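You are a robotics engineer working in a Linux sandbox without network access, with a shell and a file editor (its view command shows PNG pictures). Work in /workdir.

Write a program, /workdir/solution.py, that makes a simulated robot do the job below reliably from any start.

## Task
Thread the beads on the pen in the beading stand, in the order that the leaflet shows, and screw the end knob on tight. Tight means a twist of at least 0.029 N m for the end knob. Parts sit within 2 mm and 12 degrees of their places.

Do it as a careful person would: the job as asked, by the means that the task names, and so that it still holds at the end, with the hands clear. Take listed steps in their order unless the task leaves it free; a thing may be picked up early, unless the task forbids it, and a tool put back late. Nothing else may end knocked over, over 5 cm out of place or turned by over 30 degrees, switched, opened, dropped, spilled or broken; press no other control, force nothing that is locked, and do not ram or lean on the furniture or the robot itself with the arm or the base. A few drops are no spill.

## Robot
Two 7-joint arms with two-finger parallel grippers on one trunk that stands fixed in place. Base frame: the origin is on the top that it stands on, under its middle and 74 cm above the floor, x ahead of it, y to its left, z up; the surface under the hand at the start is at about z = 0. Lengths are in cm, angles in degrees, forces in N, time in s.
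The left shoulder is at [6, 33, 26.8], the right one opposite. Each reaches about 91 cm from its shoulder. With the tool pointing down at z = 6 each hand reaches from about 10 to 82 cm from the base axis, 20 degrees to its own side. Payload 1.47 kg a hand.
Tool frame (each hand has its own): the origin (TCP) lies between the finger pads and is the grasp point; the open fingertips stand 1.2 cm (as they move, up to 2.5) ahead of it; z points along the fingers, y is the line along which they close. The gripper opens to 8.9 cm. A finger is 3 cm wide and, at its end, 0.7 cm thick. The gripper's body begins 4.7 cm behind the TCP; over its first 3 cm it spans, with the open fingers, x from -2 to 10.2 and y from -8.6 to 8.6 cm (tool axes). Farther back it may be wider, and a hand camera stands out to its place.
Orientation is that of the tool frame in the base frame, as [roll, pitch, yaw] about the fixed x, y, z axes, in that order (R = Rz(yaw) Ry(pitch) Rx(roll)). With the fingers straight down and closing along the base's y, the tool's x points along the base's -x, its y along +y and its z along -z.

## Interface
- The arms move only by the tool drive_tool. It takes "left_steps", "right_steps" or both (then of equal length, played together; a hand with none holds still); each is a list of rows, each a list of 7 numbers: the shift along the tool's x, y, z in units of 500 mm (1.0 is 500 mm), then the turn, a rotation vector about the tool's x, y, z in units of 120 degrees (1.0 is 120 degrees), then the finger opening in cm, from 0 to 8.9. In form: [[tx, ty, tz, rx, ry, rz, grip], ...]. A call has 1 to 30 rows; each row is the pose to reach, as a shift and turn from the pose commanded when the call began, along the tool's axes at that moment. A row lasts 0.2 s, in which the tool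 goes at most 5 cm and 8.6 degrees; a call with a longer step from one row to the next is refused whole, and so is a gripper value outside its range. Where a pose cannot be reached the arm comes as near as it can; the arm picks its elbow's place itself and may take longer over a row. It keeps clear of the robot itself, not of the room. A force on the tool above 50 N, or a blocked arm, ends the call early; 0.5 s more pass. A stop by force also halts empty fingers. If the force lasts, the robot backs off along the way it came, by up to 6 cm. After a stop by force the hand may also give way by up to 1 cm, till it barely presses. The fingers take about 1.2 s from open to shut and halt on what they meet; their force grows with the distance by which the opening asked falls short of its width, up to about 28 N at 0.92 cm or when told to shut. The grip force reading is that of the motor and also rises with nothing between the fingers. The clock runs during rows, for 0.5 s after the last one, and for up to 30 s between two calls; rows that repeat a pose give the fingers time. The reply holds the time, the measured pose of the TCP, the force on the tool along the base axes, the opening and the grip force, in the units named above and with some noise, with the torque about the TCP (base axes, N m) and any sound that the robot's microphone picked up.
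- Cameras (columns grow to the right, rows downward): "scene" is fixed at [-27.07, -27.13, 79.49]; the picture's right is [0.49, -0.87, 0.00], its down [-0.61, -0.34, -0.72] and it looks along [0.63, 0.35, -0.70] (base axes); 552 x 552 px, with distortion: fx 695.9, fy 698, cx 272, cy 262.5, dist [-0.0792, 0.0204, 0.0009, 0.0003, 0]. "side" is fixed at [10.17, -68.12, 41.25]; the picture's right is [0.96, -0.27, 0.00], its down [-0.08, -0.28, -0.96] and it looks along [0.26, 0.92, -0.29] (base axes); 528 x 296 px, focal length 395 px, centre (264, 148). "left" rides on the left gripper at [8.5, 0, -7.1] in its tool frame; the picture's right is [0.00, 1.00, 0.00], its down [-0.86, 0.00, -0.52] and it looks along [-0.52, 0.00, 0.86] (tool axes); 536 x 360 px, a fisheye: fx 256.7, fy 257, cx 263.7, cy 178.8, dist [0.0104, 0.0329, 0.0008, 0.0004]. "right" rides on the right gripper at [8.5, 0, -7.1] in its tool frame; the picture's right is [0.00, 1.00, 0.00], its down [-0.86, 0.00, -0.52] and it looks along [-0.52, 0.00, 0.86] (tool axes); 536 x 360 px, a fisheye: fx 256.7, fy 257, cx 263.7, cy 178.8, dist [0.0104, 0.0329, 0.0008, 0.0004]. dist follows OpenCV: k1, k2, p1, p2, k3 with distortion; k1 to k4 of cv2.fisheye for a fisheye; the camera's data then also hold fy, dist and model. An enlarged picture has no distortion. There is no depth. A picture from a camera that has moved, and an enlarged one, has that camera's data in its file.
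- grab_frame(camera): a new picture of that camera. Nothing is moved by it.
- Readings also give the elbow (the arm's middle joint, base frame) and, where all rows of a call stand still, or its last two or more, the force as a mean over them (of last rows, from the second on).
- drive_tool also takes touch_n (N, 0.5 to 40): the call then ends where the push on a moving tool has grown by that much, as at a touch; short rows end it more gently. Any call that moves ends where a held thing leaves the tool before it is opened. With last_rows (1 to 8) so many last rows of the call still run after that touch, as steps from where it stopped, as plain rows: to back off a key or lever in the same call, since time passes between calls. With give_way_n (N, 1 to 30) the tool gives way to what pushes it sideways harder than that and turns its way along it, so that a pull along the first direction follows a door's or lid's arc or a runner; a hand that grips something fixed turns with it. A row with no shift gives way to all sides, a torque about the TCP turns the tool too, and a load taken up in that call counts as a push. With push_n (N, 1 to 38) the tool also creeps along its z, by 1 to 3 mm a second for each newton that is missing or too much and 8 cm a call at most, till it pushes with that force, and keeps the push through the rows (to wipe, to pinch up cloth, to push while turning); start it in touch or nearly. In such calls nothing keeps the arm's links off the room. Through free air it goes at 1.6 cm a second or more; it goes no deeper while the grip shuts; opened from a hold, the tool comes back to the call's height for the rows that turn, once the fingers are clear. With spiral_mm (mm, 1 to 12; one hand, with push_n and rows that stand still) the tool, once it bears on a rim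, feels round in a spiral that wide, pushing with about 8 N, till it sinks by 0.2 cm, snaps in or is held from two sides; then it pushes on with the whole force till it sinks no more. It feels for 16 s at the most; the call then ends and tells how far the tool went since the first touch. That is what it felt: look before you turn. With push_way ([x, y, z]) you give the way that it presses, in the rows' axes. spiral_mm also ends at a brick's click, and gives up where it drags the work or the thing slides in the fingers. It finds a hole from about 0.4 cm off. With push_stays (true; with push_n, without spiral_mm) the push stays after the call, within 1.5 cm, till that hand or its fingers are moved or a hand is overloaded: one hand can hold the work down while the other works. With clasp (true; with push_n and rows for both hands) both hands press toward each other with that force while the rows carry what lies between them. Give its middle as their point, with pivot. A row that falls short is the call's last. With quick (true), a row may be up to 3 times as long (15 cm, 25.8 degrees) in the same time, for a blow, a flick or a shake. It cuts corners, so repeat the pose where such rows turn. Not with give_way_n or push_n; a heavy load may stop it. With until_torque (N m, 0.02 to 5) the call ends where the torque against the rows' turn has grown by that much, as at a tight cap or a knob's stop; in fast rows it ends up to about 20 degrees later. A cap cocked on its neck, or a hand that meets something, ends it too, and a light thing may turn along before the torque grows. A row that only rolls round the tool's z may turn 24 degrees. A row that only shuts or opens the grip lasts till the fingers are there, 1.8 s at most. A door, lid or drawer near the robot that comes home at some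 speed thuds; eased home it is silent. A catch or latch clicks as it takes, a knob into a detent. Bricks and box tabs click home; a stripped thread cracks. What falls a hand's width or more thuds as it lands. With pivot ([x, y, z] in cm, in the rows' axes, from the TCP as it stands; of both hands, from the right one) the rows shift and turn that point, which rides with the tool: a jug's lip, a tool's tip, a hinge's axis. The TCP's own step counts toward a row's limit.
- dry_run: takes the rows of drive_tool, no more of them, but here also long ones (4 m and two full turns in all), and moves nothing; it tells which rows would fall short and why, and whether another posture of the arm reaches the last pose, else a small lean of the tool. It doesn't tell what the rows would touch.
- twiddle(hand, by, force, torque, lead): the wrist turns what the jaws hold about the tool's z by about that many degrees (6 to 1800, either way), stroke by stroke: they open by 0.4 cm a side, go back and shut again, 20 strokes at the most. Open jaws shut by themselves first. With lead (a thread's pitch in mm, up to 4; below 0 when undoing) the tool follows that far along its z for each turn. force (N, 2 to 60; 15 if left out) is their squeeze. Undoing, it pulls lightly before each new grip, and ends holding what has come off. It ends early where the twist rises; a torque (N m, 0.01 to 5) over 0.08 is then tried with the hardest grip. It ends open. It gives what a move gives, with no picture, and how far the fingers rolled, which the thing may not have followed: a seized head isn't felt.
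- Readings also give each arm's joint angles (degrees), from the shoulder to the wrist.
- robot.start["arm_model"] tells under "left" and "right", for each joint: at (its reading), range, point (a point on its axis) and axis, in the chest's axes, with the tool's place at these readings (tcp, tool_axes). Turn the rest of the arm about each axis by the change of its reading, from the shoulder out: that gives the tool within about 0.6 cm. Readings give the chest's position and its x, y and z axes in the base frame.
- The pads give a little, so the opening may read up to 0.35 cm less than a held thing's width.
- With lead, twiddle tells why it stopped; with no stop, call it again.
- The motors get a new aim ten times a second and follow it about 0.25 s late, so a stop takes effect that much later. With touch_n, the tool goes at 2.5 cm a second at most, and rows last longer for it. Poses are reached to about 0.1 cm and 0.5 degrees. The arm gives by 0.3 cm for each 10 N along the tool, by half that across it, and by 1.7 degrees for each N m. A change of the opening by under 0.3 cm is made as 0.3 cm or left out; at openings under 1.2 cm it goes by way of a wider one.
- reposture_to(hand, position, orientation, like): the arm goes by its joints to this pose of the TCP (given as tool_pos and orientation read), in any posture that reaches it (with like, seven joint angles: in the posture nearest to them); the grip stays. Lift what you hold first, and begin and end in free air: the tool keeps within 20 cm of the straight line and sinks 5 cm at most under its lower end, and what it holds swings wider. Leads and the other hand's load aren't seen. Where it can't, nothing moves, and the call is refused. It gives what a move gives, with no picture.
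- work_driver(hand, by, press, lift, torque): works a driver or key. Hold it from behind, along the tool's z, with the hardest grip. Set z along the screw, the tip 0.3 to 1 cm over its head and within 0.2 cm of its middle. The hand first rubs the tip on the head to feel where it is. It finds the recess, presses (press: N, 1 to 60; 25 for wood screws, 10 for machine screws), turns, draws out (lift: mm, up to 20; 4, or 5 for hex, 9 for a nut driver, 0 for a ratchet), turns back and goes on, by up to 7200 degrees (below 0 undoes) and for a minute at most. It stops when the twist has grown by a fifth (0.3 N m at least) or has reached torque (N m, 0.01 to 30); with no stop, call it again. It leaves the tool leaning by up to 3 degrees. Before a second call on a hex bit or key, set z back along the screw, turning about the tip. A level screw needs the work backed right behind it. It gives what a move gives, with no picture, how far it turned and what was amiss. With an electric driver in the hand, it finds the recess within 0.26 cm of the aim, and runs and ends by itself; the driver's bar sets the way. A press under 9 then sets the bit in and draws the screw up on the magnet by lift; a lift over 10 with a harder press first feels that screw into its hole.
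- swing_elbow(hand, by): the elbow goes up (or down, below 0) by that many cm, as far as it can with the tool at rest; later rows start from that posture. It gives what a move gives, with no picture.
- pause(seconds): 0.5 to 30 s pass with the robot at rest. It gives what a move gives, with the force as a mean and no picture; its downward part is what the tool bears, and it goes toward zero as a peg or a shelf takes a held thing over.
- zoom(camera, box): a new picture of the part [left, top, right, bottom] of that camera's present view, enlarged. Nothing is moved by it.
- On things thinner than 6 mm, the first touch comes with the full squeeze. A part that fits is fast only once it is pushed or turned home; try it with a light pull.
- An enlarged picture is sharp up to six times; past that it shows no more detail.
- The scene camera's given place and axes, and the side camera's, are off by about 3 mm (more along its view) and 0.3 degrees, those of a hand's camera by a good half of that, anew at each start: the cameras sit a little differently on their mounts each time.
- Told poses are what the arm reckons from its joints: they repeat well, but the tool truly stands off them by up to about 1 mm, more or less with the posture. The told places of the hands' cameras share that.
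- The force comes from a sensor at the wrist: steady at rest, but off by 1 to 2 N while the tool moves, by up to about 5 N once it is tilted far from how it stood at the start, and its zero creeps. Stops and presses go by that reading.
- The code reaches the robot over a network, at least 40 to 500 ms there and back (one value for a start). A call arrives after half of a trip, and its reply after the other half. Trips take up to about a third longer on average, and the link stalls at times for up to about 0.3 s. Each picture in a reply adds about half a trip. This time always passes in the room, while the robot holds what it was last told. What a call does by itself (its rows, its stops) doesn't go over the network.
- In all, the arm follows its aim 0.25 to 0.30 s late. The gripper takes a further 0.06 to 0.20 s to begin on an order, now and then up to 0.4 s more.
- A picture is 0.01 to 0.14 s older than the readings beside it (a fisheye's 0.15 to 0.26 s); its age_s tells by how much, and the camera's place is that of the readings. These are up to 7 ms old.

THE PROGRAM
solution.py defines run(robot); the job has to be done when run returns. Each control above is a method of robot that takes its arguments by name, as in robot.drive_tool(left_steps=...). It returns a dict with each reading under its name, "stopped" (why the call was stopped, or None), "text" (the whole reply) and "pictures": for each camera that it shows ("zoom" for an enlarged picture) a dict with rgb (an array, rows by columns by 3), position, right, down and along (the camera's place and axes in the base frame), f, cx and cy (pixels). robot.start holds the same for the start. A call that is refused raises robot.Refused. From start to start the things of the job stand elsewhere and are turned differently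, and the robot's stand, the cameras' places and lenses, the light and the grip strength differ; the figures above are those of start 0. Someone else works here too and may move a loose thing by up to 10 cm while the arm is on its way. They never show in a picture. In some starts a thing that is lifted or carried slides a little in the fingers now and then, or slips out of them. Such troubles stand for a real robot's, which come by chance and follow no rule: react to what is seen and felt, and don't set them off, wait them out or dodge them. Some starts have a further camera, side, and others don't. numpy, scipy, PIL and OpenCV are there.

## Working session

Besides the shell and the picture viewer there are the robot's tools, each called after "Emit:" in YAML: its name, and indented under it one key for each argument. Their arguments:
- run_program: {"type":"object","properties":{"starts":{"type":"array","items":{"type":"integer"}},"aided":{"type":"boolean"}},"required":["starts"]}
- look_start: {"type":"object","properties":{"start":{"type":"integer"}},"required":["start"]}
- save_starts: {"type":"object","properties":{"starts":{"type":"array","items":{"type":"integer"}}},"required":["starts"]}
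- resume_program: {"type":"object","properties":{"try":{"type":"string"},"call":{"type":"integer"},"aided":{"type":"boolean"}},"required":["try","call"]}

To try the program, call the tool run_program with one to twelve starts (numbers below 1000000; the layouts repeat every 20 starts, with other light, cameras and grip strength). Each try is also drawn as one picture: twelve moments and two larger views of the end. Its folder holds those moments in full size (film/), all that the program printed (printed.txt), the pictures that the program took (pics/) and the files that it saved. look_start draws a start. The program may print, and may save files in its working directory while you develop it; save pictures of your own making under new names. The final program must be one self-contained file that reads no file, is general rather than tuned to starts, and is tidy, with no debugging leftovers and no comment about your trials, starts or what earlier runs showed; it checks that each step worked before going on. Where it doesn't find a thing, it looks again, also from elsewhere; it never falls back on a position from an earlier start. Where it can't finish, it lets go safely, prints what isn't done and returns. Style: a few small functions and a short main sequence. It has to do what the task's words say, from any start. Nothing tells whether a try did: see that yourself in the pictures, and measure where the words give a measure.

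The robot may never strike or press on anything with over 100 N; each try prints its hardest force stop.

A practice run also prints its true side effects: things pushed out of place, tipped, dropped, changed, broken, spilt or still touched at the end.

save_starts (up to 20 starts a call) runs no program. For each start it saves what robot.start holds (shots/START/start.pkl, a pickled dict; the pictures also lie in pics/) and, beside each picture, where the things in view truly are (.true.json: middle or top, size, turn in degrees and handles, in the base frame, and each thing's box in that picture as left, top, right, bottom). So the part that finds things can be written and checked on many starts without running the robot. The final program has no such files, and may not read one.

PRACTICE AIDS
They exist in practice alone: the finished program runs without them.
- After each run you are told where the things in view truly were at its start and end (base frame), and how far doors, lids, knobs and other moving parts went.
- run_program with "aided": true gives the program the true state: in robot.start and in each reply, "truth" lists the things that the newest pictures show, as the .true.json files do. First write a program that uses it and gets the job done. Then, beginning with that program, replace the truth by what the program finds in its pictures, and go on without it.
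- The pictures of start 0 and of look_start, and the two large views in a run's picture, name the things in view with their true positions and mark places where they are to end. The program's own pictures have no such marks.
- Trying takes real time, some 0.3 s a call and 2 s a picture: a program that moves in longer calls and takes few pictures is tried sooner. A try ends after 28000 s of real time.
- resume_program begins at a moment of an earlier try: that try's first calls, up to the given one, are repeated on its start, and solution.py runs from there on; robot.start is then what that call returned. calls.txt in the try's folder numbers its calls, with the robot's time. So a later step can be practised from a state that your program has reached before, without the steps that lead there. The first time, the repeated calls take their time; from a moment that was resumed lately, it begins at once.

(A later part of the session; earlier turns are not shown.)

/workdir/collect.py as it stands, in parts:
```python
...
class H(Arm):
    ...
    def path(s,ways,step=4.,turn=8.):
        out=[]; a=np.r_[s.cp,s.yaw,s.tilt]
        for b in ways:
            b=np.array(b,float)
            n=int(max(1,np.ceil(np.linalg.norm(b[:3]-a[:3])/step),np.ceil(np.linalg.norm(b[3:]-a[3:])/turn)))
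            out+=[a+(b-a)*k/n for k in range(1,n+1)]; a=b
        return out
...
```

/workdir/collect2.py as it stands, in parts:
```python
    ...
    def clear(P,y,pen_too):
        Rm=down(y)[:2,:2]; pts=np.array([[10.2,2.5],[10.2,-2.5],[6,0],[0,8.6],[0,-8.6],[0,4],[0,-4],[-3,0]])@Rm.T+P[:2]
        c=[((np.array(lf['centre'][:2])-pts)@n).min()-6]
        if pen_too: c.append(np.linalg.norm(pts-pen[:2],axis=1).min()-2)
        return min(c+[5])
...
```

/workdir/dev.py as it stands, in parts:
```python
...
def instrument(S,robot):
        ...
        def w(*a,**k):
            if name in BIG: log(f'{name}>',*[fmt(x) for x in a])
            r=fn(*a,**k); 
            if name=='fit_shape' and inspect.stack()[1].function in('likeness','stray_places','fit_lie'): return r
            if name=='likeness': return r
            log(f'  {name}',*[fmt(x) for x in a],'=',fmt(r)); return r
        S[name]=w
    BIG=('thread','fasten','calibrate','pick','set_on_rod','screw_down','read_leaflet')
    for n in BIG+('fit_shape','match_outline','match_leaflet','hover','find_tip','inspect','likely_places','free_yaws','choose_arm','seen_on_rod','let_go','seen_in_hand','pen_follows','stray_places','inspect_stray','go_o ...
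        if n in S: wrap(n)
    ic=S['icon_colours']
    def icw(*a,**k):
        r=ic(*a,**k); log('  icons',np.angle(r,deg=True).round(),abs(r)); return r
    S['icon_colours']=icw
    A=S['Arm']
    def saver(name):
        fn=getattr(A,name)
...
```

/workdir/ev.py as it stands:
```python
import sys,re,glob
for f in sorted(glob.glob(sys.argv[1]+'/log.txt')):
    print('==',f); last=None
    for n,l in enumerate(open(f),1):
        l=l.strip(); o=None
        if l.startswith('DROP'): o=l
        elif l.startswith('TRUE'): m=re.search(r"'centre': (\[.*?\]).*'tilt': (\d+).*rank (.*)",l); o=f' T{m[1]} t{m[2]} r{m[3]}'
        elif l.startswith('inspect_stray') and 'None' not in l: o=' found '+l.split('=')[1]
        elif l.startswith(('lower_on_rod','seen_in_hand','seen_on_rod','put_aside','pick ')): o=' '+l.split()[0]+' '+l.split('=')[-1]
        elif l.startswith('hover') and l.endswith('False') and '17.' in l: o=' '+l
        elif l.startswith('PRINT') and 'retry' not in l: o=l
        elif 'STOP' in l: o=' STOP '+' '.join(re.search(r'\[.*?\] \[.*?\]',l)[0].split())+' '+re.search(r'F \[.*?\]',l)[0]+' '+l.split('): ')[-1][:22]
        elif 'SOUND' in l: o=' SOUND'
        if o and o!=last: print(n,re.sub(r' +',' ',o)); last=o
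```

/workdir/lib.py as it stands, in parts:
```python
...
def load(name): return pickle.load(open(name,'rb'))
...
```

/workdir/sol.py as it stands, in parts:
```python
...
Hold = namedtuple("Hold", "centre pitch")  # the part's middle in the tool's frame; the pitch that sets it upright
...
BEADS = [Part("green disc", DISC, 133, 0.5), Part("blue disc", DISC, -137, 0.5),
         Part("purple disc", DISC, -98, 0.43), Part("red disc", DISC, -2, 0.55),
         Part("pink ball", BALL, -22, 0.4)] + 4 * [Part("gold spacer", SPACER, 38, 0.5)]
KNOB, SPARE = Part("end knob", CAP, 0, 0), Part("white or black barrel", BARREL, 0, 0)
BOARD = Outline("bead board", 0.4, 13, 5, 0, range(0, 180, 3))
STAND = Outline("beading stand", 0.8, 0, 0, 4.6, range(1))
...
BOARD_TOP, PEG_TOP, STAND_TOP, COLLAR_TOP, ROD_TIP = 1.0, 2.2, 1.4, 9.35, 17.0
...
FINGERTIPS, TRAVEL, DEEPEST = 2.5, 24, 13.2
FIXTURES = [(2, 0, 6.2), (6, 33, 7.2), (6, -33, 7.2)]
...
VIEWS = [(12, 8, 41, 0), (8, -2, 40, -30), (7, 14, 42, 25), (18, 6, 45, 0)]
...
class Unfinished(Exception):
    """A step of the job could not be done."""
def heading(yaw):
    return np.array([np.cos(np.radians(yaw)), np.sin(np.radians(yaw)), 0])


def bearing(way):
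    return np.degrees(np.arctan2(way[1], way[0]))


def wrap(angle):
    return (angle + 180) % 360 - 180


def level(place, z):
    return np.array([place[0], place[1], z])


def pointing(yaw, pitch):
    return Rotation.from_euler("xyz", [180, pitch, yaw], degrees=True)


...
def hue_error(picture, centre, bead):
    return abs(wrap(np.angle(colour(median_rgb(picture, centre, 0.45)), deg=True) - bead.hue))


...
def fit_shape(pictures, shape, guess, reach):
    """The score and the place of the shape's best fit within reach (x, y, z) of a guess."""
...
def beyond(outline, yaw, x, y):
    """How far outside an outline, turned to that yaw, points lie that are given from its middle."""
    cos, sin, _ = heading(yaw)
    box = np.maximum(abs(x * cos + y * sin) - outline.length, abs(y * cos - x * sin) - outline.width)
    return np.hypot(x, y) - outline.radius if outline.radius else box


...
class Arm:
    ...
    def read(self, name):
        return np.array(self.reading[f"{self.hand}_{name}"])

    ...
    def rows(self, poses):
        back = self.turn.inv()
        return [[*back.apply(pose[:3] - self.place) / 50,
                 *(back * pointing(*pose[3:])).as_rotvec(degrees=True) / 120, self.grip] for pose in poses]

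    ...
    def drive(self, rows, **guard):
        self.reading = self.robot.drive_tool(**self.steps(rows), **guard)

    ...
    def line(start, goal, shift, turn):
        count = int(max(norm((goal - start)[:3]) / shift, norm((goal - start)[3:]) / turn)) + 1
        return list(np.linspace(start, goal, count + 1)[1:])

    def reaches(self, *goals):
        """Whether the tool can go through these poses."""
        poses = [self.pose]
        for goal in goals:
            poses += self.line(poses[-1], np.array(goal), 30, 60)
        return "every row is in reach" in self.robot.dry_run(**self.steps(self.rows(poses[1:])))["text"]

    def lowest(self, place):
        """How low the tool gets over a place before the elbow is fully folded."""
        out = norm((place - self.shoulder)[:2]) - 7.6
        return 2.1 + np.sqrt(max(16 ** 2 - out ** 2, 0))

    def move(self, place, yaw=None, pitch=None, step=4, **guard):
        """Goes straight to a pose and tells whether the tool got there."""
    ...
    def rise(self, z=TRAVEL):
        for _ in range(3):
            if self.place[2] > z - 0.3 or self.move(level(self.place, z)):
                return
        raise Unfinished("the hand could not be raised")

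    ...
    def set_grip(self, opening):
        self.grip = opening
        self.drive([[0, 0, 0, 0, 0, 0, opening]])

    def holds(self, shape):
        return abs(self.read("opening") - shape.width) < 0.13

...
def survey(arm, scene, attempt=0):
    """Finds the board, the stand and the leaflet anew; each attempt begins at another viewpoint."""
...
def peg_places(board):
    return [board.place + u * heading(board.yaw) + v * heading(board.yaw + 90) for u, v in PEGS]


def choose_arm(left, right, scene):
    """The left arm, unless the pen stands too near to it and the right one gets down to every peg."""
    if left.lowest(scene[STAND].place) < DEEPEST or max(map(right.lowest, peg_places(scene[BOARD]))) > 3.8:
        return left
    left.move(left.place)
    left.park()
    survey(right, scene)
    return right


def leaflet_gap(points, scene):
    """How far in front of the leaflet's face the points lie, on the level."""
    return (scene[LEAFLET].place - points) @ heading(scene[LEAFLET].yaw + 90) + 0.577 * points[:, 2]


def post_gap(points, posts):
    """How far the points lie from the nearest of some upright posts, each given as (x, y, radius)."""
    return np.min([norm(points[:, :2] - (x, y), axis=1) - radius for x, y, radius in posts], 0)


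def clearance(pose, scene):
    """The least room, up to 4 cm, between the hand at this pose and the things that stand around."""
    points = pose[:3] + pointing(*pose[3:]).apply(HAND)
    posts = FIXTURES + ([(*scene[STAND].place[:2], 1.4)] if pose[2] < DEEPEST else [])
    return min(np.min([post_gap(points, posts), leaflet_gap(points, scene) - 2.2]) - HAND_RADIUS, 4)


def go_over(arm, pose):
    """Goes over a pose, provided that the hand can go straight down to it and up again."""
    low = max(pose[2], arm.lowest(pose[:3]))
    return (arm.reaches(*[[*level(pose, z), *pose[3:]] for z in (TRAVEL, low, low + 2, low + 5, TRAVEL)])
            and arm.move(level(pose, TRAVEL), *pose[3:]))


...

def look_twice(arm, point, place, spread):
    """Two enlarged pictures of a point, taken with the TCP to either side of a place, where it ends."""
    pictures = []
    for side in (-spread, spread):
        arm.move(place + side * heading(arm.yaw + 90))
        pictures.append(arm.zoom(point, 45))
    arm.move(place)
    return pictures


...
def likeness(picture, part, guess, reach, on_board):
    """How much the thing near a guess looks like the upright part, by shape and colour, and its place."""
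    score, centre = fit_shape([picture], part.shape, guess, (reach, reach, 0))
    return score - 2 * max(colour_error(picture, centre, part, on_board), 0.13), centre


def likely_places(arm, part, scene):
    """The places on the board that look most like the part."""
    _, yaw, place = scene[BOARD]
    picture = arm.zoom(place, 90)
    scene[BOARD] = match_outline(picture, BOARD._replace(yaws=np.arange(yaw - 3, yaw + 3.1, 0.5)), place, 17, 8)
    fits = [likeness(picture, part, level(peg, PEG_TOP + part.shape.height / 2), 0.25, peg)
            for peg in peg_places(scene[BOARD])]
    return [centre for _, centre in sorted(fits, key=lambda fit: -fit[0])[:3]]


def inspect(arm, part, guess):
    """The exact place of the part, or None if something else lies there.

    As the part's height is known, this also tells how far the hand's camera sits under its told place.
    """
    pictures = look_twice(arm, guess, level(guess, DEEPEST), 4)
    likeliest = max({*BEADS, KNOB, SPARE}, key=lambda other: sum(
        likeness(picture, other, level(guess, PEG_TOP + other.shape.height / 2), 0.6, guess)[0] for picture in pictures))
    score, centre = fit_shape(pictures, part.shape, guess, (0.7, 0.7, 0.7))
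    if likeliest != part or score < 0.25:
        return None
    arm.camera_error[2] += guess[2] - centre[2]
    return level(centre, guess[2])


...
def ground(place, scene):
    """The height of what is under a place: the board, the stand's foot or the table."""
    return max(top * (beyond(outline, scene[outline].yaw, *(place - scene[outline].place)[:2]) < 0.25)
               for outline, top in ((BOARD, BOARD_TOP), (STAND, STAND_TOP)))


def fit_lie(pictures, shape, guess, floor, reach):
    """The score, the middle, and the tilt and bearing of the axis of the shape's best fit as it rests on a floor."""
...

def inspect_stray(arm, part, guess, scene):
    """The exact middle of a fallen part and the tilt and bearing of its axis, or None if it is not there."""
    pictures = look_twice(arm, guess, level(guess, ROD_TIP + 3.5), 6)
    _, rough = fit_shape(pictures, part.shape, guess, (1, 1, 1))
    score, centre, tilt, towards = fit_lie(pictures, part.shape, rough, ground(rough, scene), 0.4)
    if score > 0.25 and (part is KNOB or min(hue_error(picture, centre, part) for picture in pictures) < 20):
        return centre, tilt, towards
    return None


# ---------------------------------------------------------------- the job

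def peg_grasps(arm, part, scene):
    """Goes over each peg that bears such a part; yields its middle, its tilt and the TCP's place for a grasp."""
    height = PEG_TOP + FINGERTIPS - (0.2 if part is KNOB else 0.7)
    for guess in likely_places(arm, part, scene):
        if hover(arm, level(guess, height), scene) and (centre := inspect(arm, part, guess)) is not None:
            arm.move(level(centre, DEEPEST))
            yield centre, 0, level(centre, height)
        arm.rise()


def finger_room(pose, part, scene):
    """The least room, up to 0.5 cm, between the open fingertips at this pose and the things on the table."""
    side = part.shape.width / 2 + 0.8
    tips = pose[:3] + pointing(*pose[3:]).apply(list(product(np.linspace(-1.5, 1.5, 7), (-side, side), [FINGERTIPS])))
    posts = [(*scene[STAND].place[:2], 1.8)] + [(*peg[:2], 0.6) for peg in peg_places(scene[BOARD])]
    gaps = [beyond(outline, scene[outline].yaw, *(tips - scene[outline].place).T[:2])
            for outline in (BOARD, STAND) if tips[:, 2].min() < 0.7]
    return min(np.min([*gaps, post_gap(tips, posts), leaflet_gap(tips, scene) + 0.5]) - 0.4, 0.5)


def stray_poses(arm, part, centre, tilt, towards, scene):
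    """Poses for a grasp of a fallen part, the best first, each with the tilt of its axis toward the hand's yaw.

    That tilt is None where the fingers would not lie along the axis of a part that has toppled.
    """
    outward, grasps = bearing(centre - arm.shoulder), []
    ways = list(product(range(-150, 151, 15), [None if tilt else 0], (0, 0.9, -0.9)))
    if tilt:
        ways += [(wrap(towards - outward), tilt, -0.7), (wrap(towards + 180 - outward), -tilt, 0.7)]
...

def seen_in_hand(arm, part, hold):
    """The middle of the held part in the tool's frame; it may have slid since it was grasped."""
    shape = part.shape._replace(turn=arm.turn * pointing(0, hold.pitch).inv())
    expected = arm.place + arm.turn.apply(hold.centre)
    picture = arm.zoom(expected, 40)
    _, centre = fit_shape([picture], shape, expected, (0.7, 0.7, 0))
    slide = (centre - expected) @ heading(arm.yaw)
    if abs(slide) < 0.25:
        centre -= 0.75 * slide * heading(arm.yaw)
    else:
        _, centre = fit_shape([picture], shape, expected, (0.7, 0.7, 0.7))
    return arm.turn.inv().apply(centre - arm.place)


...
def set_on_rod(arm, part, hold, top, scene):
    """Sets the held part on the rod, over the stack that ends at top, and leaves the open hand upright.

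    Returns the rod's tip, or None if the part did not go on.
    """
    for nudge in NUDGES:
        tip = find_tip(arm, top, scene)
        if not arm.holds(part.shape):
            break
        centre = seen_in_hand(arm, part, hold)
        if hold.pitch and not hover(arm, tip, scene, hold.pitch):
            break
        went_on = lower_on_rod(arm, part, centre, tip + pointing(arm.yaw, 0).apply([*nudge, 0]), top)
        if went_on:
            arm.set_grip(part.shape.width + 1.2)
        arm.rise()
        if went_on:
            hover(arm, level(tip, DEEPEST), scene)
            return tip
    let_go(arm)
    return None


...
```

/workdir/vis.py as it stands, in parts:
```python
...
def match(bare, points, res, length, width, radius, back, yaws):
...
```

```bash
cd /workdir; for s in 210 211; do python3 ev.py runs/031_start$s | cut -c1-110 | awk '{k=$0; sub(/^[0-9]+/,"",k); if(c[k]++<2) print}' | head -64; done
```

```text
== runs/031_start210/log.txt
67  pick ([-0.04 0.03 1.44] 0.000)
69  SOUND
72 DROP green disc [ 28.63 -10.26 24.01] -40
93  T[27.4, -9.8, 1.4] t180 r[0]
104  found ([27.33 -9.82 1.38] 0 0)
113  pick ([ 0.97 -0. 2.22] 0.000)
129  seen_in_hand [0.94 0.06 2.22]
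132  lower_on_rod True
142  seen_on_rod True
143 PRINT green disc 0.0 True
172  pick ([ 0.01 -0.02 1.57] 0.000)
174  SOUND
177 DROP gold spacer [13.57 3.17 24.04] -50
198  T[17.8, 4.2, 0.3] t0 r[0]
209  found ([17.7 4.2 0.25] 0 0)
217  STOP [17.13, 4.97, 19.03] [-179.8, -0.2, -52.8] F [-0.5, -0.1, -0.2] the held thing left th
219  pick ([0.94 0.03 2.35] 0.000)
258  T[16.5, 3.5, 0.3] t180 r[0]
269  found ([16.47 3.5 0.25] 0 0)
274  STOP [15.79, 4.07, 3.47] [180.0, 0.1, -40.7] F [-0.6, 0.4, 0.7] the force on the tool 
280  STOP [15.77, 4.1, 3.47] [-179.7, -0.2, 139.4] F [-0.1, 0.2, 1.2] the force on the tool 
292  found ([21.75 -6.5 1.25] 0 0)
301  pick ([-0.1 0.14 2.39] 0.000)
318  seen_in_hand [-0.01 0.04 1.58]
321  lower_on_rod True
337  seen_on_rod False
338 PRINT gold spacer 0.0 False
367  pick ([ 0.02 -0.04 0.95] 0.000)
372 DROP pink ball [23.71 -4.05 23.97] -53
393  T[1.7, 27.1, 0.9] t70 r[]
550  found ([ 28.29 -17.81 2. ] 70 10)
622  T[1.7, 27.1, 0.9] t70 r[]
807 PRINT FAIL the pink ball could not be picked up
849  pick ([-0.02 0.01 1.54] 0.000)
854 DROP end knob [22.23 4.75 23.98] -50
908  T[27.7, 10.1, 2.0] t90 r[]
943  found ([ 28.02 -17.69 1.7 ] 0 0)
969  found ([27.55 10.11 2.1 ] 0 0)
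974  STOP [27.53, 10.09, 7.36] [180.0, 24.0, -106.5] F [-0.3, -0.7, 0.4] the force on the tool 
979  STOP [27.51, 10.07, 7.51] [-180.0, 24.1, -91.9] F [0.6, -1.0, -0.3] the force on the tool 
1033  T[27.7, 10.1, 2.0] t90 r[]
1044  found ([ 27.93 -17.62 1.7 ] 0 0)
1407  found ([ 26.38 -13.51 1.7 ] 0 0)
1526 PRINT FAIL the end knob could not be picked up
== runs/031_start211/log.txt
67  pick ([-0.1 0.05 1.47] 0.000)
69  SOUND
72 DROP green disc [26.6 0. 23.99] -44
93  T[36.6, -19.2, 0.4] t180 r[0]
104  found ([ 36.6 -19.12 0.38] 0 0)
113  pick ([ 0.06 -0. 2.24] 0.000)
129  seen_in_hand [ 0.09 -0.07 2.24]
132  lower_on_rod True
142  seen_on_rod True
143 PRINT green disc 0.0 True
172  pick ([-0.05 0.04 1.52] 0.000)
174  SOUND
177 DROP gold spacer [22.52 -4.68 23.95] -51
198  T[21.7, -6.7, 1.3] t180 r[0]
209  found ([21.76 -6.65 1.25] 0 0)
214  STOP [22.55, -6.06, 4.39] [180.0, 0.1, -143.5] F [1.1, 0.4, 2.0] the force on the tool 
220  STOP [22.59, -6.19, 4.38] [-179.8, 0.0, 36.5] F [0.3, -0.4, 0.9] the force on the tool 
232  found ([20.85 -3.18 1.25] 0 0)
241  pick ([ 0.04 -0.07 2.33] 0.000)
257  seen_in_hand [ 0.03 -0.03 2.33]
260  lower_on_rod True
276  seen_on_rod False
277 PRINT gold spacer 0.0 False
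306  pick ([-0.02 0.01 0.9 ] 0.000)
311 DROP pink ball [25.79 5.74 24.01] -38
332  T[15.9, 18.0, 1.0] t90 r[0]
343  found ([15.84 18.02 0.89] 0 0)
352  pick ([0.06 0.01 1.67] 0.000)
368  seen_in_hand [ 0.05 -0.05 1.67]
370  STOP [28.02, 17.47, 19.48] [-180.0, 0.1, -34.2] F [0.1, -0.2, 0.8] the force on the tool 
371  lower_on_rod False
387  seen_in_hand [ 0.05 -0.05 1.67]
389  STOP [27.89, 17.5, 19.49] [-179.7, -0.2, -34.7] F [0.3, -0.6, 0.9] the force on the tool 
390  lower_on_rod False
406  seen_in_hand [ 0.05 -0.06 1.67]
408  STOP [28.14, 17.35, 19.43] [180.0, -0.3, -34.5] F [0.5, -0.3, 0.4] the force on the tool 
425  seen_in_hand [ 0.07 -0.06 1.67]
427  STOP [27.86, 17.34, 19.47] [179.9, 0.2, -34.6] F [0.4, -0.1, 0.3] the force on the tool 
444  seen_in_hand [ 0.06 -0.07 1.67]
446  STOP [28.07, 17.63, 19.49] [-180.0, -0.3, -34.7] F [0.5, -0.4, 0.7] the force on the tool 
463  seen_in_hand [ 0.06 -0.07 1.67]
465  STOP [27.83, 17.65, 19.49] [-179.8, 0.1, -34.7] F [0.2, -0.1, 0.6] the force on the tool 
482  seen_in_hand [ 0.06 -0.09 1.67]
484  STOP [28.13, 17.35, 19.42] [-179.9, -0.1, -34.2] F [0.4, -0.4, 0.4] the force on the tool 
515  T[15.8, 17.9, 1.0] t90 r[0]
526  found ([15.83 17.98 0.89] 0 0)
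535  pick ([ 0.03 -0.04 1.65] 0.000)
551  seen_in_hand [ 0.05 -0.09 1.65]
553  STOP [27.93, 17.41, 19.47] [179.9, 0.3, -34.5] F [0.4, -0.4, 0.9] the force on the tool 
570  seen_in_hand [ 0.04 -0.06 1.65]
572  STOP [27.84, 17.55, 19.51] [179.8, -0.4, -34.9] F [0.5, -0.2, 0.5] the force on the tool 
589  seen_in_hand [ 0.05 -0.04 1.65]
591  STOP [28.18, 17.37, 19.44] [179.9, 0.2, -34.6] F [0.3, -0.5, 0.5] the force on the tool 
608  seen_in_hand [ 0.05 -0.1 1.65]
610  STOP [27.85, 17.44, 19.5] [-179.9, -0.3, -34.3] F [0.5, -0.6, 1.1] the force on the tool 
627  seen_in_hand [ 0.06 -0.07 1.65]
629  STOP [28.09, 17.66, 19.49] [179.9, -0.1, -34.4] F [0.3, -0.4, 0.9] the force on the tool 
646  seen_in_hand [ 0.05 -0.06 1.65]
648  STOP [27.72, 17.59, 19.5] [-179.9, 0.3, -34.1] F [0.6, -0.3, 1.1] the force on the tool 
665  seen_in_hand [ 0.06 -0.06 1.65]
667  STOP [28.23, 17.33, 19.41] [-179.9, -0.1, -34.9] F [0.6, -0.5, 0.7] the force on the tool 
672  STOP [15.83, 17.87, 2.59] [179.7, -0.3, -56.9] F [0.7, -0.7, 0.4] the force on the tool 
698  T[15.9, 17.7, 1.0] t90 r[0]
```

```bash
cd /workdir; for s in 211 213 209 214; do echo == $s; python3 ev.py runs/031_start$s | cut -c1-110 | sed -n '/DROP end/,$p' | head -14; done; python3 ev.py runs/031_start214 | cut -c1-110 | sed -n '/DROP green/,/PRINT/p' | awk '{k=$0; sub(/^[0-9]+/,"",k); if(c[k]++<1) print}'| head -12; python3 ev.py runs/031_start213 | cut -c1-110 | sed -n '/DROP gold/,/PRINT/p' | head -20
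```

```text
== 211
807 DROP end knob [26.3 8.68 24.04] -47
861  T[42.3, 15.2, 0.6] t90 r[0]
872  found ([42.34 15.33 0.64] 90 110)
889  put_aside None
942  T[31.6, -14.2, 0.6] t90 r[]
953  found ([ 26.12 -15.9 1.7 ] 0 0)
968  STOP [26.83, -15.38, 3.61] [-180.0, -0.1, -142.8] F [0.9, -0.5, 0.3] the held thing left th
981  found ([ 20.26 -12.32 1.7 ] 0 0)
1009  found ([ 20.86 -16.02 1.7 ] 0 0)
1018  pick ([0.05 0.07 1.9 ] 0.000)
1034  seen_in_hand [ 0.01 -0.17 1.9 ]
1042  lower_on_rod True
1043  SOUND
1049 PRINT end knob 0.0 [28.05 17.51 17. ]
== 213
493 DROP end knob [28.4 9.71 24.01] -37
547  T[23.0, 14.6, 2.0] t90 r[0]
558  found ([23.02 14.46 2.04] 90 340)
562  STOP [23.15, 13.8, 7.81] [-179.9, 12.2, -92.2] F [-0.6, 0.4, 2.4] the force on the tool 
566  STOP [22.95, 13.94, 7.85] [-179.9, 12.1, -107.6] F [-0.2, 0.0, 2.2] the force on the tool 
656  T[23.0, 14.6, 2.0] t90 r[2]
679  found ([29.82 -1.07 1.7 ] 0 0)
705  found ([23.02 14.44 2.04] 90 340)
710  STOP [23.0, 14.45, 7.05] [179.8, 24.0, -92.6] F [-0.8, 0.4, 0.1] the force on the tool 
715  STOP [23.07, 14.38, 7.24] [-179.9, 23.9, -77.4] F [-0.1, 0.1, -0.2] the force on the tool 
781  T[23.0, 14.6, 2.0] t90 r[0]
792  found ([22.98 14.45 2.04] 90 340)
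809  put_aside None
862  T[18.1, -14.8, 0.6] t90 r[]
== 209
768 DROP end knob [20.77 5.96 23.95] -35
822  T[16.9, 5.8, 1.6] t90 r[3]
869  found ([16.95 5.72 1.64] 90 70)
882  STOP [27.03, 9.26, 2.66] [-179.9, -0.1, -48.4] F [0.5, 0.2, 0.4] the force on the tool 
886  put_aside None
939  T[27.0, 9.4, 0.6] t90 r[3]
986  found ([26.92 9.33 0.64] 90 40)
995  pick ([-0.72 -0.04 1.95] -90.000)
1011  seen_in_hand [-0.71 -0.03 1.95]
1016  STOP [19.19, 18.71, 18.0] [5.8, -90.0, 46.3] F [-0.3, 0.0, 0.5] the force on the tool 
1022  lower_on_rod True
1029 PRINT end knob -90.0 [18.03 17.12 17. ]
== 214
877 DROP end knob [27.19 0.2 24.02] -45
931  T[28.6, 1.7, 0.6] t90 r[0]
942  found ([28.49 1.63 0.64] 90 150)
977  put_aside None
1030  T[31.5, -27.6, 0.6] t90 r[1]
1053  found ([ 31.52 -27.8 0.64] 90 130)
1062  pick ([ 0.64 -0. 2.05] 90.000)
1078  seen_in_hand [0.64 0.03 2.05]
1083  STOP [24.08, 5.49, 17.89] [-63.0, 89.8, 60.3] F [-0.1, 0.5, 0.5] the force on the tool 
1089  lower_on_rod True
1096 PRINT end knob 90.0 [22.96 7.16 17. ]
72 DROP green disc [27.43 -7.71 24.04] -36
93  T[26.4, -13.3, 1.4] t0 r[0]
104  found ([ 26.33 -13.35 1.38] 0 0)
109  STOP [26.29, -13.35, 4.3] [179.9, 0.2, -156.3] F [0.0, 0.3, 0.8] the force on the tool 
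115  STOP [26.33, -13.41, 4.32] [-179.9, -0.2, 23.7] F [-0.7, -0.1, 0.9] the force on the tool 
171  hover [ 5.54 -17.49 5. ] = False
202  found ([ 26.35 -13.41 1.38] 0 0)
207  STOP [26.37, -13.39, 4.3] [-179.9, 0.2, -156.4] F [-0.5, -0.4, 1.1] the force on the tool 
214  STOP [27.3, -13.31, 4.26] [180.0, 0.0, 8.7] F [0.3, -0.3, 0.5] the force on the tool 
282  found ([ 26.36 -13.34 1.38] 0 0)
287  STOP [26.37, -13.36, 4.32] [179.5, 0.1, -156.4] F [-0.3, 0.0, 0.7] the force on the tool 
294  STOP [27.38, -13.27, 4.23] [-179.9, 0.0, 8.8] F [0.0, 0.0, 0.3] the force on the tool 
177 DROP gold spacer [23.26 10.11 24. ] -53
198  T[24.6, 11.0, 0.3] t0 r[0]
209  found ([24.62 10.88 0.25] 0 0)
214  STOP [24.53, 11.73, 3.77] [-180.0, -0.1, -80.0] F [0.0, -0.2, -0.2] the force on the tool 
219  STOP [24.26, 11.76, 3.92] [179.9, 0.1, -64.9] F [0.0, 0.0, 0.6] the force on the tool 
231  found ([25. -1.11 1.58] 90 150)
240  pick ([0.65 0.02 2.05] 90.000)
257  seen_in_hand [0.15 0.04 2.08]
263  lower_on_rod True
279  seen_on_rod False
280 PRINT gold spacer 90.0 False
```

```bash
cd /workdir; python3 - <<'E'
import glob,re,numpy as np
from collections import defaultdict
D=defaultdict(list)
for f in sorted(glob.glob('runs/02[4-7]*/log.txt')):
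    for l in open(f):
        m=re.match(r'\s+(held_offset|seen_in_hand)\s+(\D+?) \[(.*?)\].*= \[(.*?)\]',l)
        if m:
            a,b=np.float64(m[3].split()),np.float64(m[4].split())
            D[m[2].split()[-1]].append((f[5:17],*np.round(a,2),*np.round(b,2)))
for k,v in D.items():
    A=np.array([x[1:] for x in v]); d=abs(A[:,5]-A[:,2]) if A.shape[1]==6 else 0
    print(k,len(v)); 
    for x in v:
        if x[0]>='027' and (abs(x[4]-x[1])>0.12 or abs(x[6]-x[3])>0.05): print('  ',x)
E
grep -h "fit_shape" -A1 runs/02[4-7]*/log.txt | grep -B1 "held_offset\|seen_in_hand" | grep "0.700 0.700 0.700" | wc -l
```

```text
disc 24
   ('027_start120', np.float64(-0.04), np.float64(-0.08), np.float64(1.47), np.float64(0.02), np.float64(0.1), np.float64(-1.46))
   ('027_start120', np.float64(0.0), np.float64(-0.01), np.float64(1.41), np.float64(0.05), np.float64(0.11), np.float64(-1.41))
   ('027_start120', np.float64(-0.01), np.float64(-0.08), np.float64(1.43), np.float64(0.05), np.float64(0.08), np.float64(-1.43))
   ('027_start120', np.float64(-0.05), np.float64(0.05), np.float64(1.44), np.float64(0.07), np.float64(0.05), np.float64(-1.44))
   ('027_start123', np.float64(0.02), np.float64(0.04), np.float64(1.44), np.float64(0.13), np.float64(-0.06), np.float64(-1.44))
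   ('027_start123', np.float64(0.05), np.float64(0.01), np.float64(1.39), np.float64(0.13), np.float64(-0.05), np.float64(-1.39))
   ('027_start123', np.float64(0.03), np.float64(0.02), np.float64(1.4), np.float64(0.1), np.float64(-0.01), np.float64(-1.4))
   ('027_start123', np.float64(-0.05), np.float64(0.03), np.float64(1.43), np.float64(0.06), np.float64(0.07), np.float64(-1.43))
   ('027_start126', np.float64(-0.02), np.float64(0.05), np.float64(1.49), np.float64(-0.12), np.float64(-0.07), np.float64(-1.49))
   ('027_start126', np.float64(0.03), np.float64(0.04), np.float64(1.43), np.float64(-0.15), np.float64(-0.04), np.float64(-1.43))
   ('027_start126', np.float64(0.05), np.float64(0.09), np.float64(1.45), np.float64(-0.04), np.float64(-0.08), np.float64(-1.23))
   ('027_start126', np.float64(-0.04), np.float64(-0.03), np.float64(1.5), np.float64(-0.15), np.float64(-0.04), np.float64(-1.5))
   ('027_start139', np.float64(0.06), np.float64(0.05), np.float64(1.5), np.float64(0.02), np.float64(-0.01), np.float64(-1.5))
   ('027_start139', np.float64(-0.01), np.float64(0.02), np.float64(1.44), np.float64(-0.02), np.float64(0.03), np.float64(-1.45))
   ('027_start139', np.float64(-0.03), np.float64(0.04), np.float64(1.45), np.float64(-0.04), np.float64(0.05), np.float64(-1.45))
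   ('027_start139', np.float64(-0.01), np.float64(-0.03), np.float64(1.44), np.float64(-0.0), np.float64(0.1), np.float64(-1.44))
   ('027_start202', np.float64(-0.02), np.float64(0.02), np.float64(1.42), np.float64(-0.0), np.float64(-0.03), np.float64(-1.42))
   ('027_start202', np.float64(0.05), np.float64(0.03), np.float64(1.47), np.float64(0.02), np.float64(-0.07), np.float64(-1.47))
   ('027_start202', np.float64(-0.12), np.float64(0.05), np.float64(1.46), np.float64(-0.05), np.float64(-0.05), np.float64(-1.46))
   ('027_start202', np.float64(-0.03), np.float64(0.01), np.float64(1.48), np.float64(0.0), np.float64(-0.05), np.float64(-1.48))
   ('027_start205', np.float64(-0.04), np.float64(-0.01), np.float64(1.49), np.float64(-0.05), np.float64(0.04), np.float64(-1.49))
   ('027_start205', np.float64(0.03), np.float64(0.04), np.float64(1.44), np.float64(0.05), np.float64(0.02), np.float64(-1.43))
   ('027_start205', np.float64(-0.02), np.float64(0.0), np.float64(1.43), np.float64(-0.0), np.float64(0.02), np.float64(-1.42))
   ('027_start205', np.float64(-0.1), np.float64(0.05), np.float64(1.43), np.float64(-0.17), np.float64(0.03), np.float64(-1.44))
spacer 25
   ('027_start120', np.float64(-0.0), np.float64(0.05), np.float64(1.56), np.float64(0.03), np.float64(0.07), np.float64(-1.56))
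   ('027_start120', np.float64(-0.0), np.float64(-0.1), np.float64(1.54), np.float64(-0.06), np.float64(0.15), np.float64(-1.54))
   ('027_start120', np.float64(0.02), np.float64(-0.0), np.float64(1.57), np.float64(-0.01), np.float64(0.11), np.float64(-1.57))
   ('027_start120', np.float64(-0.05), np.float64(0.05), np.float64(1.54), np.float64(-0.06), np.float64(0.13), np.float64(-1.54))
   ('027_start123', np.float64(-0.03), np.float64(0.08), np.float64(1.55), np.float64(-0.02), np.float64(0.07), np.float64(-1.55))
   ('027_start123', np.float64(0.0), np.float64(-0.05), np.float64(1.53), np.float64(0.08), np.float64(-0.04), np.float64(-1.53))
   ('027_start123', np.float64(-0.03), np.float64(0.01), np.float64(1.57), np.float64(-0.02), np.float64(0.02), np.float64(-1.57))
   ('027_start123', np.float64(-0.03), np.float64(0.04), np.float64(1.54), np.float64(0.05), np.float64(-0.02), np.float64(-1.54))
   ('027_start126', np.float64(-0.05), np.float64(0.03), np.float64(1.59), np.float64(-0.1), np.float64(-0.09), np.float64(-1.59))
   ('027_start126', np.float64(-0.04), np.float64(0.09), np.float64(1.55), np.float64(-0.11), np.float64(-0.04), np.float64(-1.55))
   ('027_start126', np.float64(0.03), np.float64(0.04), np.float64(1.49), np.float64(-0.06), np.float64(-0.09), np.float64(-1.49))
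   ('027_start126', np.float64(-0.07), np.float64(0.05), np.float64(1.49), np.float64(-0.07), np.float64(-0.09), np.float64(-1.49))
   ('027_start139', np.float64(-0.01), np.float64(0.02), np.float64(1.57), np.float64(-0.01), np.float64(0.08), np.float64(-1.57))
   ('027_start139', np.float64(0.03), np.float64(0.02), np.float64(1.58), np.float64(0.07), np.float64(-0.1), np.float64(-1.58))
   ('027_start139', np.float64(-0.02), np.float64(0.07), np.float64(1.57), np.float64(0.01), np.float64(0.02), np.float64(-1.57))
   ('027_start139', np.float64(0.01), np.float64(0.01), np.float64(1.53), np.float64(-0.05), np.float64(0.06), np.float64(-1.53))
   ('027_start202', np.float64(-0.01), np.float64(0.07), np.float64(1.54), np.float64(-0.01), np.float64(-0.02), np.float64(-1.54))
   ('027_start202', np.float64(-0.0), np.float64(0.04), np.float64(1.56), np.float64(-0.07), np.float64(-0.01), np.float64(-1.56))
   ('027_start202', np.float64(-0.0), np.float64(0.04), np.float64(1.56), np.float64(-0.09), np.float64(0.02), np.float64(-1.56))
   ('027_start202', np.float64(-0.05), np.float64(0.02), np.float64(1.56), np.float64(-0.11), np.float64(-0.01), np.float64(-1.56))
   ('027_start202', np.float64(-0.01), np.float64(0.03), np.float64(1.49), np.float64(-0.0), np.float64(-0.05), np.float64(-1.49))
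   ('027_start205', np.float64(0.01), np.float64(-0.05), np.float64(1.57), np.float64(-0.1), np.float64(-0.01), np.float64(-1.57))
   ('027_start205', np.float64(0.01), np.float64(0.04), np.float64(1.59), np.float64(-0.06), np.float64(0.01), np.float64(-1.59))
   ('027_start205', np.float64(-0.05), np.float64(0.02), np.float64(1.59), np.float64(0.06), np.float64(0.05), np.float64(-1.59))
   ('027_start205', np.float64(-0.02), np.float64(0.01), np.float64(1.51), np.float64(-0.07), np.float64(-0.01), np.float64(-1.51))
ball 7
   ('027_start120', np.float64(-0.01), np.float64(-0.01), np.float64(0.93), np.float64(-0.07), np.float64(0.14), np.float64(-0.93))
   ('027_start120', np.float64(-0.01), np.float64(-0.01), np.float64(0.93), np.float64(-0.07), np.float64(0.16), np.float64(-0.93))
   ('027_start123', np.float64(0.0), np.float64(0.02), np.float64(0.92), np.float64(0.1), np.float64(0.01), np.float64(-0.92))
   ('027_start126', np.float64(-0.03), np.float64(0.0), np.float64(0.89), np.float64(-0.1), np.float64(-0.1), np.float64(-0.89))
   ('027_start139', np.float64(-0.0), np.float64(-0.01), np.float64(0.9), np.float64(-0.05), np.float64(0.08), np.float64(-0.9))
   ('027_start202', np.float64(-0.01), np.float64(-0.04), np.float64(0.89), np.float64(-0.02), np.float64(0.0), np.float64(-0.89))
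   ('027_start205', np.float64(0.0), np.float64(-0.02), np.float64(0.89), np.float64(-0.01), np.float64(0.04), np.float64(-0.89))
knob 5
   ('027_start120', np.float64(0.06), np.float64(-0.02), np.float64(1.9), np.float64(0.13), np.float64(0.03), np.float64(-1.9))
   ('027_start123', np.float64(0.02), np.float64(0.04), np.float64(1.95), np.float64(-0.02), np.float64(0.08), np.float64(-1.95))
   ('027_start126', np.float64(-0.04), np.float64(0.02), np.float64(2.01), np.float64(-0.11), np.float64(-0.06), np.float64(-2.01))
   ('027_start139', np.float64(0.06), np.float64(0.12), np.float64(1.96), np.float64(0.01), np.float64(-0.0), np.float64(-1.96))
   ('027_start202', np.float64(0.04), np.float64(-0.07), np.float64(1.91), np.float64(0.01), np.float64(-0.03), np.float64(-1.91))
1
```

```bash
cd /workdir; python3 - <<'E'
import glob,re,numpy as np
n=0
for f in sorted(glob.glob('runs/0[0-3]*/log.txt')):
    P={}
    for i,l in enumerate(open(f)):
        m=re.match(r'\s+match_outline\s+(bead board|beading stand).*= \(([\d.]+) (\S+) \[(.*?)\]',l)
        if m and float(m[2])>0.65:
            p=np.float64(m[4].split())[:2]
            if m[1] in P and np.linalg.norm(p-P[m[1]])>1.3: print(f,i,m[1],P[m[1]],p,m[2])
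            P[m[1]]=p
    n+=bool(P)
print(n)
E
```

```text
50
```

```bash
cd /workdir; cp sol.py sol_v5.py; python3 - <<'E'
s=open('sol.py').read()
def rep(a,b):
    global s
    assert s.count(a)==1,(s.count(a),a); s=s.replace(a,b)
def between(a,b,new):
    global s
    i=s.index(a); j=s.index(b,i); s=s[:i]+new+s[j:]
between('def go_over(','def look_twice(','''def reachable(arm, pose):
    """Whether the hand can go over a pose, straight down to it and up again."""
    low = max(pose[2], arm.lowest(pose[:3]))
    return arm.reaches(*[[*level(pose, z), *pose[3:]] for z in (TRAVEL, low, low + 2, low + 5, TRAVEL)])


def poses_at(arm, place, scene, pitch=0, shun=None, least=-1):
    """Yields the poses at a place that are within reach, those first that leave the hand the most room."""
    outward, most = bearing(place - arm.shoulder), 105 if abs(pitch) < 30 else 180
    poses = [np.r_[place, outward + turn, pitch] for turn in range(-most, most + 1, 15)
             if shun is None or abs(outward + turn - shun) > 70]
    poses.sort(key=lambda pose: abs(pose[3] - outward) / 100 - clearance(pose, scene))
    return (pose for pose in poses if clearance(pose, scene) > least and reachable(arm, pose))


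def hover(arm, place, scene, **wishes):
    """Goes over a place at the best yaw, and tells whether it could."""
    return any(arm.move(level(pose, TRAVEL), *pose[3:]) for pose in poses_at(arm, place, scene, **wishes))


''')
between('def inspect_stray(','def seen_in_hand(','''def inspect_stray(arm, part, guess, scene):
    """The exact middle of a fallen part and the tilt and bearing of its axis, or None if it is not there."""
    if not hover(arm, level(guess, 5), scene, least=-9):
        return None
    pictures = look_twice(arm, guess, level(guess, ROD_TIP + 3.5), 6)
    arm.rise()
    _, rough = fit_shape(pictures, part.shape, level(guess, 1), (1, 1, 1))
    score, centre, tilt, towards = fit_lie(pictures, part.shape, rough, ground(rough, scene), 0.4)
    on_peg, _ = fit_shape(pictures, part.shape, level(guess, PEG_TOP + 0.6), (1.3, 1.3, 0.3))
    if score > max(0.25, on_peg) and (part is KNOB or min(hue_error(view, centre, part) for view in pictures) < 20):
        return centre, tilt, towards
    return None


# ---------------------------------------------------------------- picking up

def grasp(arm, place):
    """Goes down to a place and shuts the fingers; tells whether it got there."""
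    arrived = arm.move(place + 3 * Z, touch_n=8) and arm.move(place, step=0.5, touch_n=3)
    if arrived:
        arm.set_grip(0)
        arm.last_grasp = arm.pose
    return arrived


def lift(arm, centre, pitch):
    """Lifts the grasped part, whose middle is at centre, and returns how it lies in the hand."""
    hold = Hold(arm.turn.inv().apply(centre - arm.place), pitch)
    arm.move(arm.place + 2 * Z, step=0.5)
    arm.rise()
    return hold


def let_go(arm):
    """Sets a part that is still held back where it was taken, and lifts the open hand clear."""
    if arm.grip == 0 and arm.read("opening") > 0.4:
        arm.move(level(arm.place, TRAVEL))
        arm.move(level(arm.last_grasp, TRAVEL), *arm.last_grasp[3:])
        arm.move(arm.last_grasp[:3], touch_n=3)
    arm.set_grip(min(arm.read("opening") + 1, 8.9))
    arm.move(level(arm.place, TRAVEL))


def take_from_peg(arm, part, guess, scene):
    """Picks the part off its peg and returns the hold, or None."""
    height = PEG_TOP + FINGERTIPS - (0.2 if part is KNOB else 0.7)
    arm.set_grip(part.shape.width + 1.4)
    if hover(arm, level(guess, height), scene) and (centre := inspect(arm, part, guess)) is not None:
        arm.move(level(centre, DEEPEST))
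        if grasp(arm, level(centre, height)) and arm.holds(part.shape):
            return lift(arm, centre, 0)
        arm.set_grip(part.shape.width + 1.4)
    arm.rise()
    return None


def finger_room(pose, part, scene):
    """The least room, up to 0.5 cm, between the open fingertips at this pose and the things on the table."""
    side = part.shape.width / 2 + 0.8
    tips = pose[:3] + pointing(*pose[3:]).apply(list(product(np.linspace(-1.5, 1.5, 7), (-side, side), [FINGERTIPS])))
    posts = [(*scene[STAND].place[:2], 1.8)] + [(*peg[:2], 0.8) for peg in peg_places(scene[BOARD])]
    gaps = [beyond(outline, scene[outline].yaw, *(tips - scene[outline].place).T[:2])
            for outline in (BOARD, STAND) if tips[:, 2].min() < 0.7]
    return min(np.min([*gaps, post_gap(tips, posts), leaflet_gap(tips, scene) + 0.5]) - 0.4, 0.5)


def stray_grasps(arm, part, centre, tilt, towards, scene):
    """Poses for a grasp of a fallen part, the best first, each with the pitch that would set the part upright.

    That pitch is None for a grasp that only serves to move the part out of a tight spot.
    """
    outward, turns, grasps = bearing(centre - arm.shoulder), range(-150, 151, 15), []
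    ways = [(turn, 0, 0, 0) for turn in turns if not tilt]
    ways += [(wrap(towards + 90 + 90 * sign - outward), 0.7 * sign, 0, sign * tilt) for sign in (1, -1)
             if tilt and any(map(len, poses_at(arm, level(scene[STAND].place, ROD_TIP), scene, sign * tilt)))]
    ways += product(turns, (0, 0.8, -0.8, 1.2, -1.2), (0, 12, 24), [None])
    for turn, x, pitch, upright in ways:
        depth = centre[2] - ground(centre, scene) - 0.04 - (1.5 - x) * np.radians(pitch)
        pose = np.r_[centre - pointing(outward + turn, pitch).apply([x, 0, FINGERTIPS - depth]), outward + turn, pitch]
        if depth > 0.1 and clearance(pose, scene) > 0:
            cost = (upright is None) + abs(x) / 3 + pitch / 30 + abs(turn) / 500 - 2 * finger_room(pose, part, scene)
            grasps.append((cost, pose, upright))
    return [(pose, upright) for _, pose, upright in sorted(grasps, key=lambda entry: entry[0])]


def put_aside(arm, scene):
    """Lays the held part down, turned another way, at the roomiest place beside the board, and returns that."""
    _, yaw, middle = scene[BOARD]
    height = arm.place[2] - ground(arm.place, scene) + 0.1
    places = np.array([level(middle, height) + u * heading(yaw) + v * heading(yaw + 90)
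                       for u, v in product(range(-9, 10, 3), (-9, 9))])
    posts = FIXTURES + [(*scene[STAND].place[:2], 2), (*arm.shoulder[:2], 12)]
    place = places[np.minimum(post_gap(places, posts), leaflet_gap(places, scene)).argmax()]
    arm.rise()
    if hover(arm, place, scene, pitch=arm.pitch, shun=arm.yaw):
        arm.last_grasp = np.r_[place, arm.yaw, arm.pitch]
    let_go(arm)
    return arm.last_grasp[:3] + pointing(*arm.last_grasp[3:]).apply(2 * Z)


def take_stray(arm, part, guess, scene, moves=3):
    """Picks up a part that has fallen on the table, the board or the stand's foot; returns the hold, or None."""
    arm.set_grip(part.shape.width + 0.9)
    if not (found := inspect_stray(arm, part, guess, scene)):
        return None
    for pose, upright in islice((way for way in stray_grasps(arm, part, *found, scene) if reachable(arm, way[0])), 8):
        if arm.move(level(pose, TRAVEL), *pose[3:]) and grasp(arm, pose[:3]):
            if upright is not None and arm.holds(part.shape):
                return lift(arm, found[0], upright)
            if moves and arm.read("opening") > 0.4:
                return take_stray(arm, part, put_aside(arm, scene), scene, moves - 1)
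            arm.set_grip(part.shape.width + 0.9)
        arm.rise()
    return None


def pick(arm, part, scene):
    """Finds the part, on the board's pegs or else around them, picks it up and returns how it lies in the hand."""
    for attempt, (places, take) in product(range(len(VIEWS)), ((likely_places, take_from_peg), (stray_places, take_stray))):
        survey(arm, scene, attempt)
        for guess in places(arm, part, scene):
            if hold := take(arm, part, guess, scene):
                return hold
    raise Unfinished(f"the {part.name} could not be picked up")


# ---------------------------------------------------------------- the job

''')
rep("hover(arm, tip, scene, hold.pitch)","hover(arm, tip, scene, pitch=hold.pitch)")
open('sol.py','w').write(s)
d=open('dev.py').read()
d=d.replace("'go_over',","'reachable','grasp',")
open('dev.py','w').write(d)
E
python3 -c "import sol"; grep -n "go_over" sol.py; awk 'length>120' sol.py
```

```text
        likeness(picture, other, level(guess, PEG_TOP + other.shape.height / 2), 0.6, guess)[0] for picture in pictures))
    for attempt, (places, take) in product(range(len(VIEWS)), ((likely_places, take_from_peg), (stray_places, take_stray))):
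```

```bash
cd /workdir; python3 - <<'E'
s=open('sol.py').read()
def rep(a,b):
    global s
    assert s.count(a)==1,(s.count(a),a); s=s.replace(a,b)
rep('''    likeliest = max({*BEADS, KNOB, SPARE}, key=lambda other: sum(
        likeness(picture, other, level(guess, PEG_TOP + other.shape.height / 2), 0.6, guess)[0] for picture in pictures))''',
'''    likeliest = max({*BEADS, KNOB, SPARE}, key=lambda other: sum(
        likeness(picture, other, on_peg(guess, other), 0.6, guess)[0] for picture in pictures))''')
rep('''    fits = [likeness(picture, part, level(peg, PEG_TOP + part.shape.height / 2), 0.25, peg)
            for peg in peg_places(scene[BOARD])]''','''    fits = [likeness(picture, part, on_peg(peg, part), 0.25, peg) for peg in peg_places(scene[BOARD])]''')
rep('''def choose_arm(''','''def on_peg(peg, part):
    return level(peg, PEG_TOP + part.shape.height / 2)


def choose_arm(''')
rep('''    on_peg, _ = fit_shape(pictures, part.shape, level(guess, PEG_TOP + 0.6), (1.3, 1.3, 0.3))
    if score > max(0.25, on_peg) and''','''    higher, _ = fit_shape(pictures, part.shape, level(guess, PEG_TOP + 0.6), (1.3, 1.3, 0.3))
    if score > max(0.25, higher) and''')
rep('''    for attempt, (places, take) in product(range(len(VIEWS)), ((likely_places, take_from_peg), (stray_places, take_stray))):
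''','''    searches = (likely_places, take_from_peg), (stray_places, take_stray)
    for attempt, (places, take) in product(range(len(VIEWS)), searches):
''')
open('sol.py','w').write(s)
E
cat > shim_full.py <<'E'
import sys; sys.path.insert(0,'/workdir')
import importlib, dev, numpy as np, json
importlib.reload(dev)
CFG=json.load(open('/workdir/cfg.json'))
def main(S,robot,log,st):
    globals().update({k:v for k,v in S.items() if not k.startswith('__') and k!='run'})
    rng=np.random.default_rng(int(abs(robot.start['left_tool_pos'][0])*100)+CFG['seed'])
    left=dict(CFG['drops']); real=S['set_on_rod']
    def drop(arm,part,scene):
        way=level(scene[STAND].place,24)-arm.place; a=arm.place+way*rng.uniform(0,0.5)+rng.normal(0,1.5,3)*[1,1,0]
        pitch=-rng.uniform(*CFG['pitch']); arm.move(a,pitch=pitch)
        poses=arm.line(arm.pose,arm.pose+np.r_[3*way/norm(way),0,0],0.75,6); arm.grip=part.shape.width+1.2
        arm.drive(arm.rows(poses)); arm.set_grip(0); arm.move(arm.place,pitch=0); log('DROP',part.name,a,round(pitch))
    def wrapped(arm,part,hold,top,scene):
        if left.get(part.name,0): left[part.name]-=1; drop(arm,part,scene)
        return real(arm,part,hold,top,scene)
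    S['set_on_rod']=wrapped
    sp=S['stray_places']
    def told(arm,part,scene):
        P=sp(arm,part,scene); key={'end knob':'knob','pink ball':'ball','gold spacer':'spacer'}.get(part.name,'disc')
        for q in [q for q in st['truth'] or [] if key in q['name'] and q['centre'][2]<2.42]: log('TRUE',q,'rank',[i for i,p in enumerate(P) if norm((p-q['centre'])[:2])<1])
        return P
    S['stray_places']=told
    S['run'](robot)
def run(robot): dev.run(robot,main)
E
echo '{"seed":2,"pitch":[20,50],"drops":{"end knob":1}}' > cfg.json; cp shim_full.py solution.py
```

```text
(no output)
```

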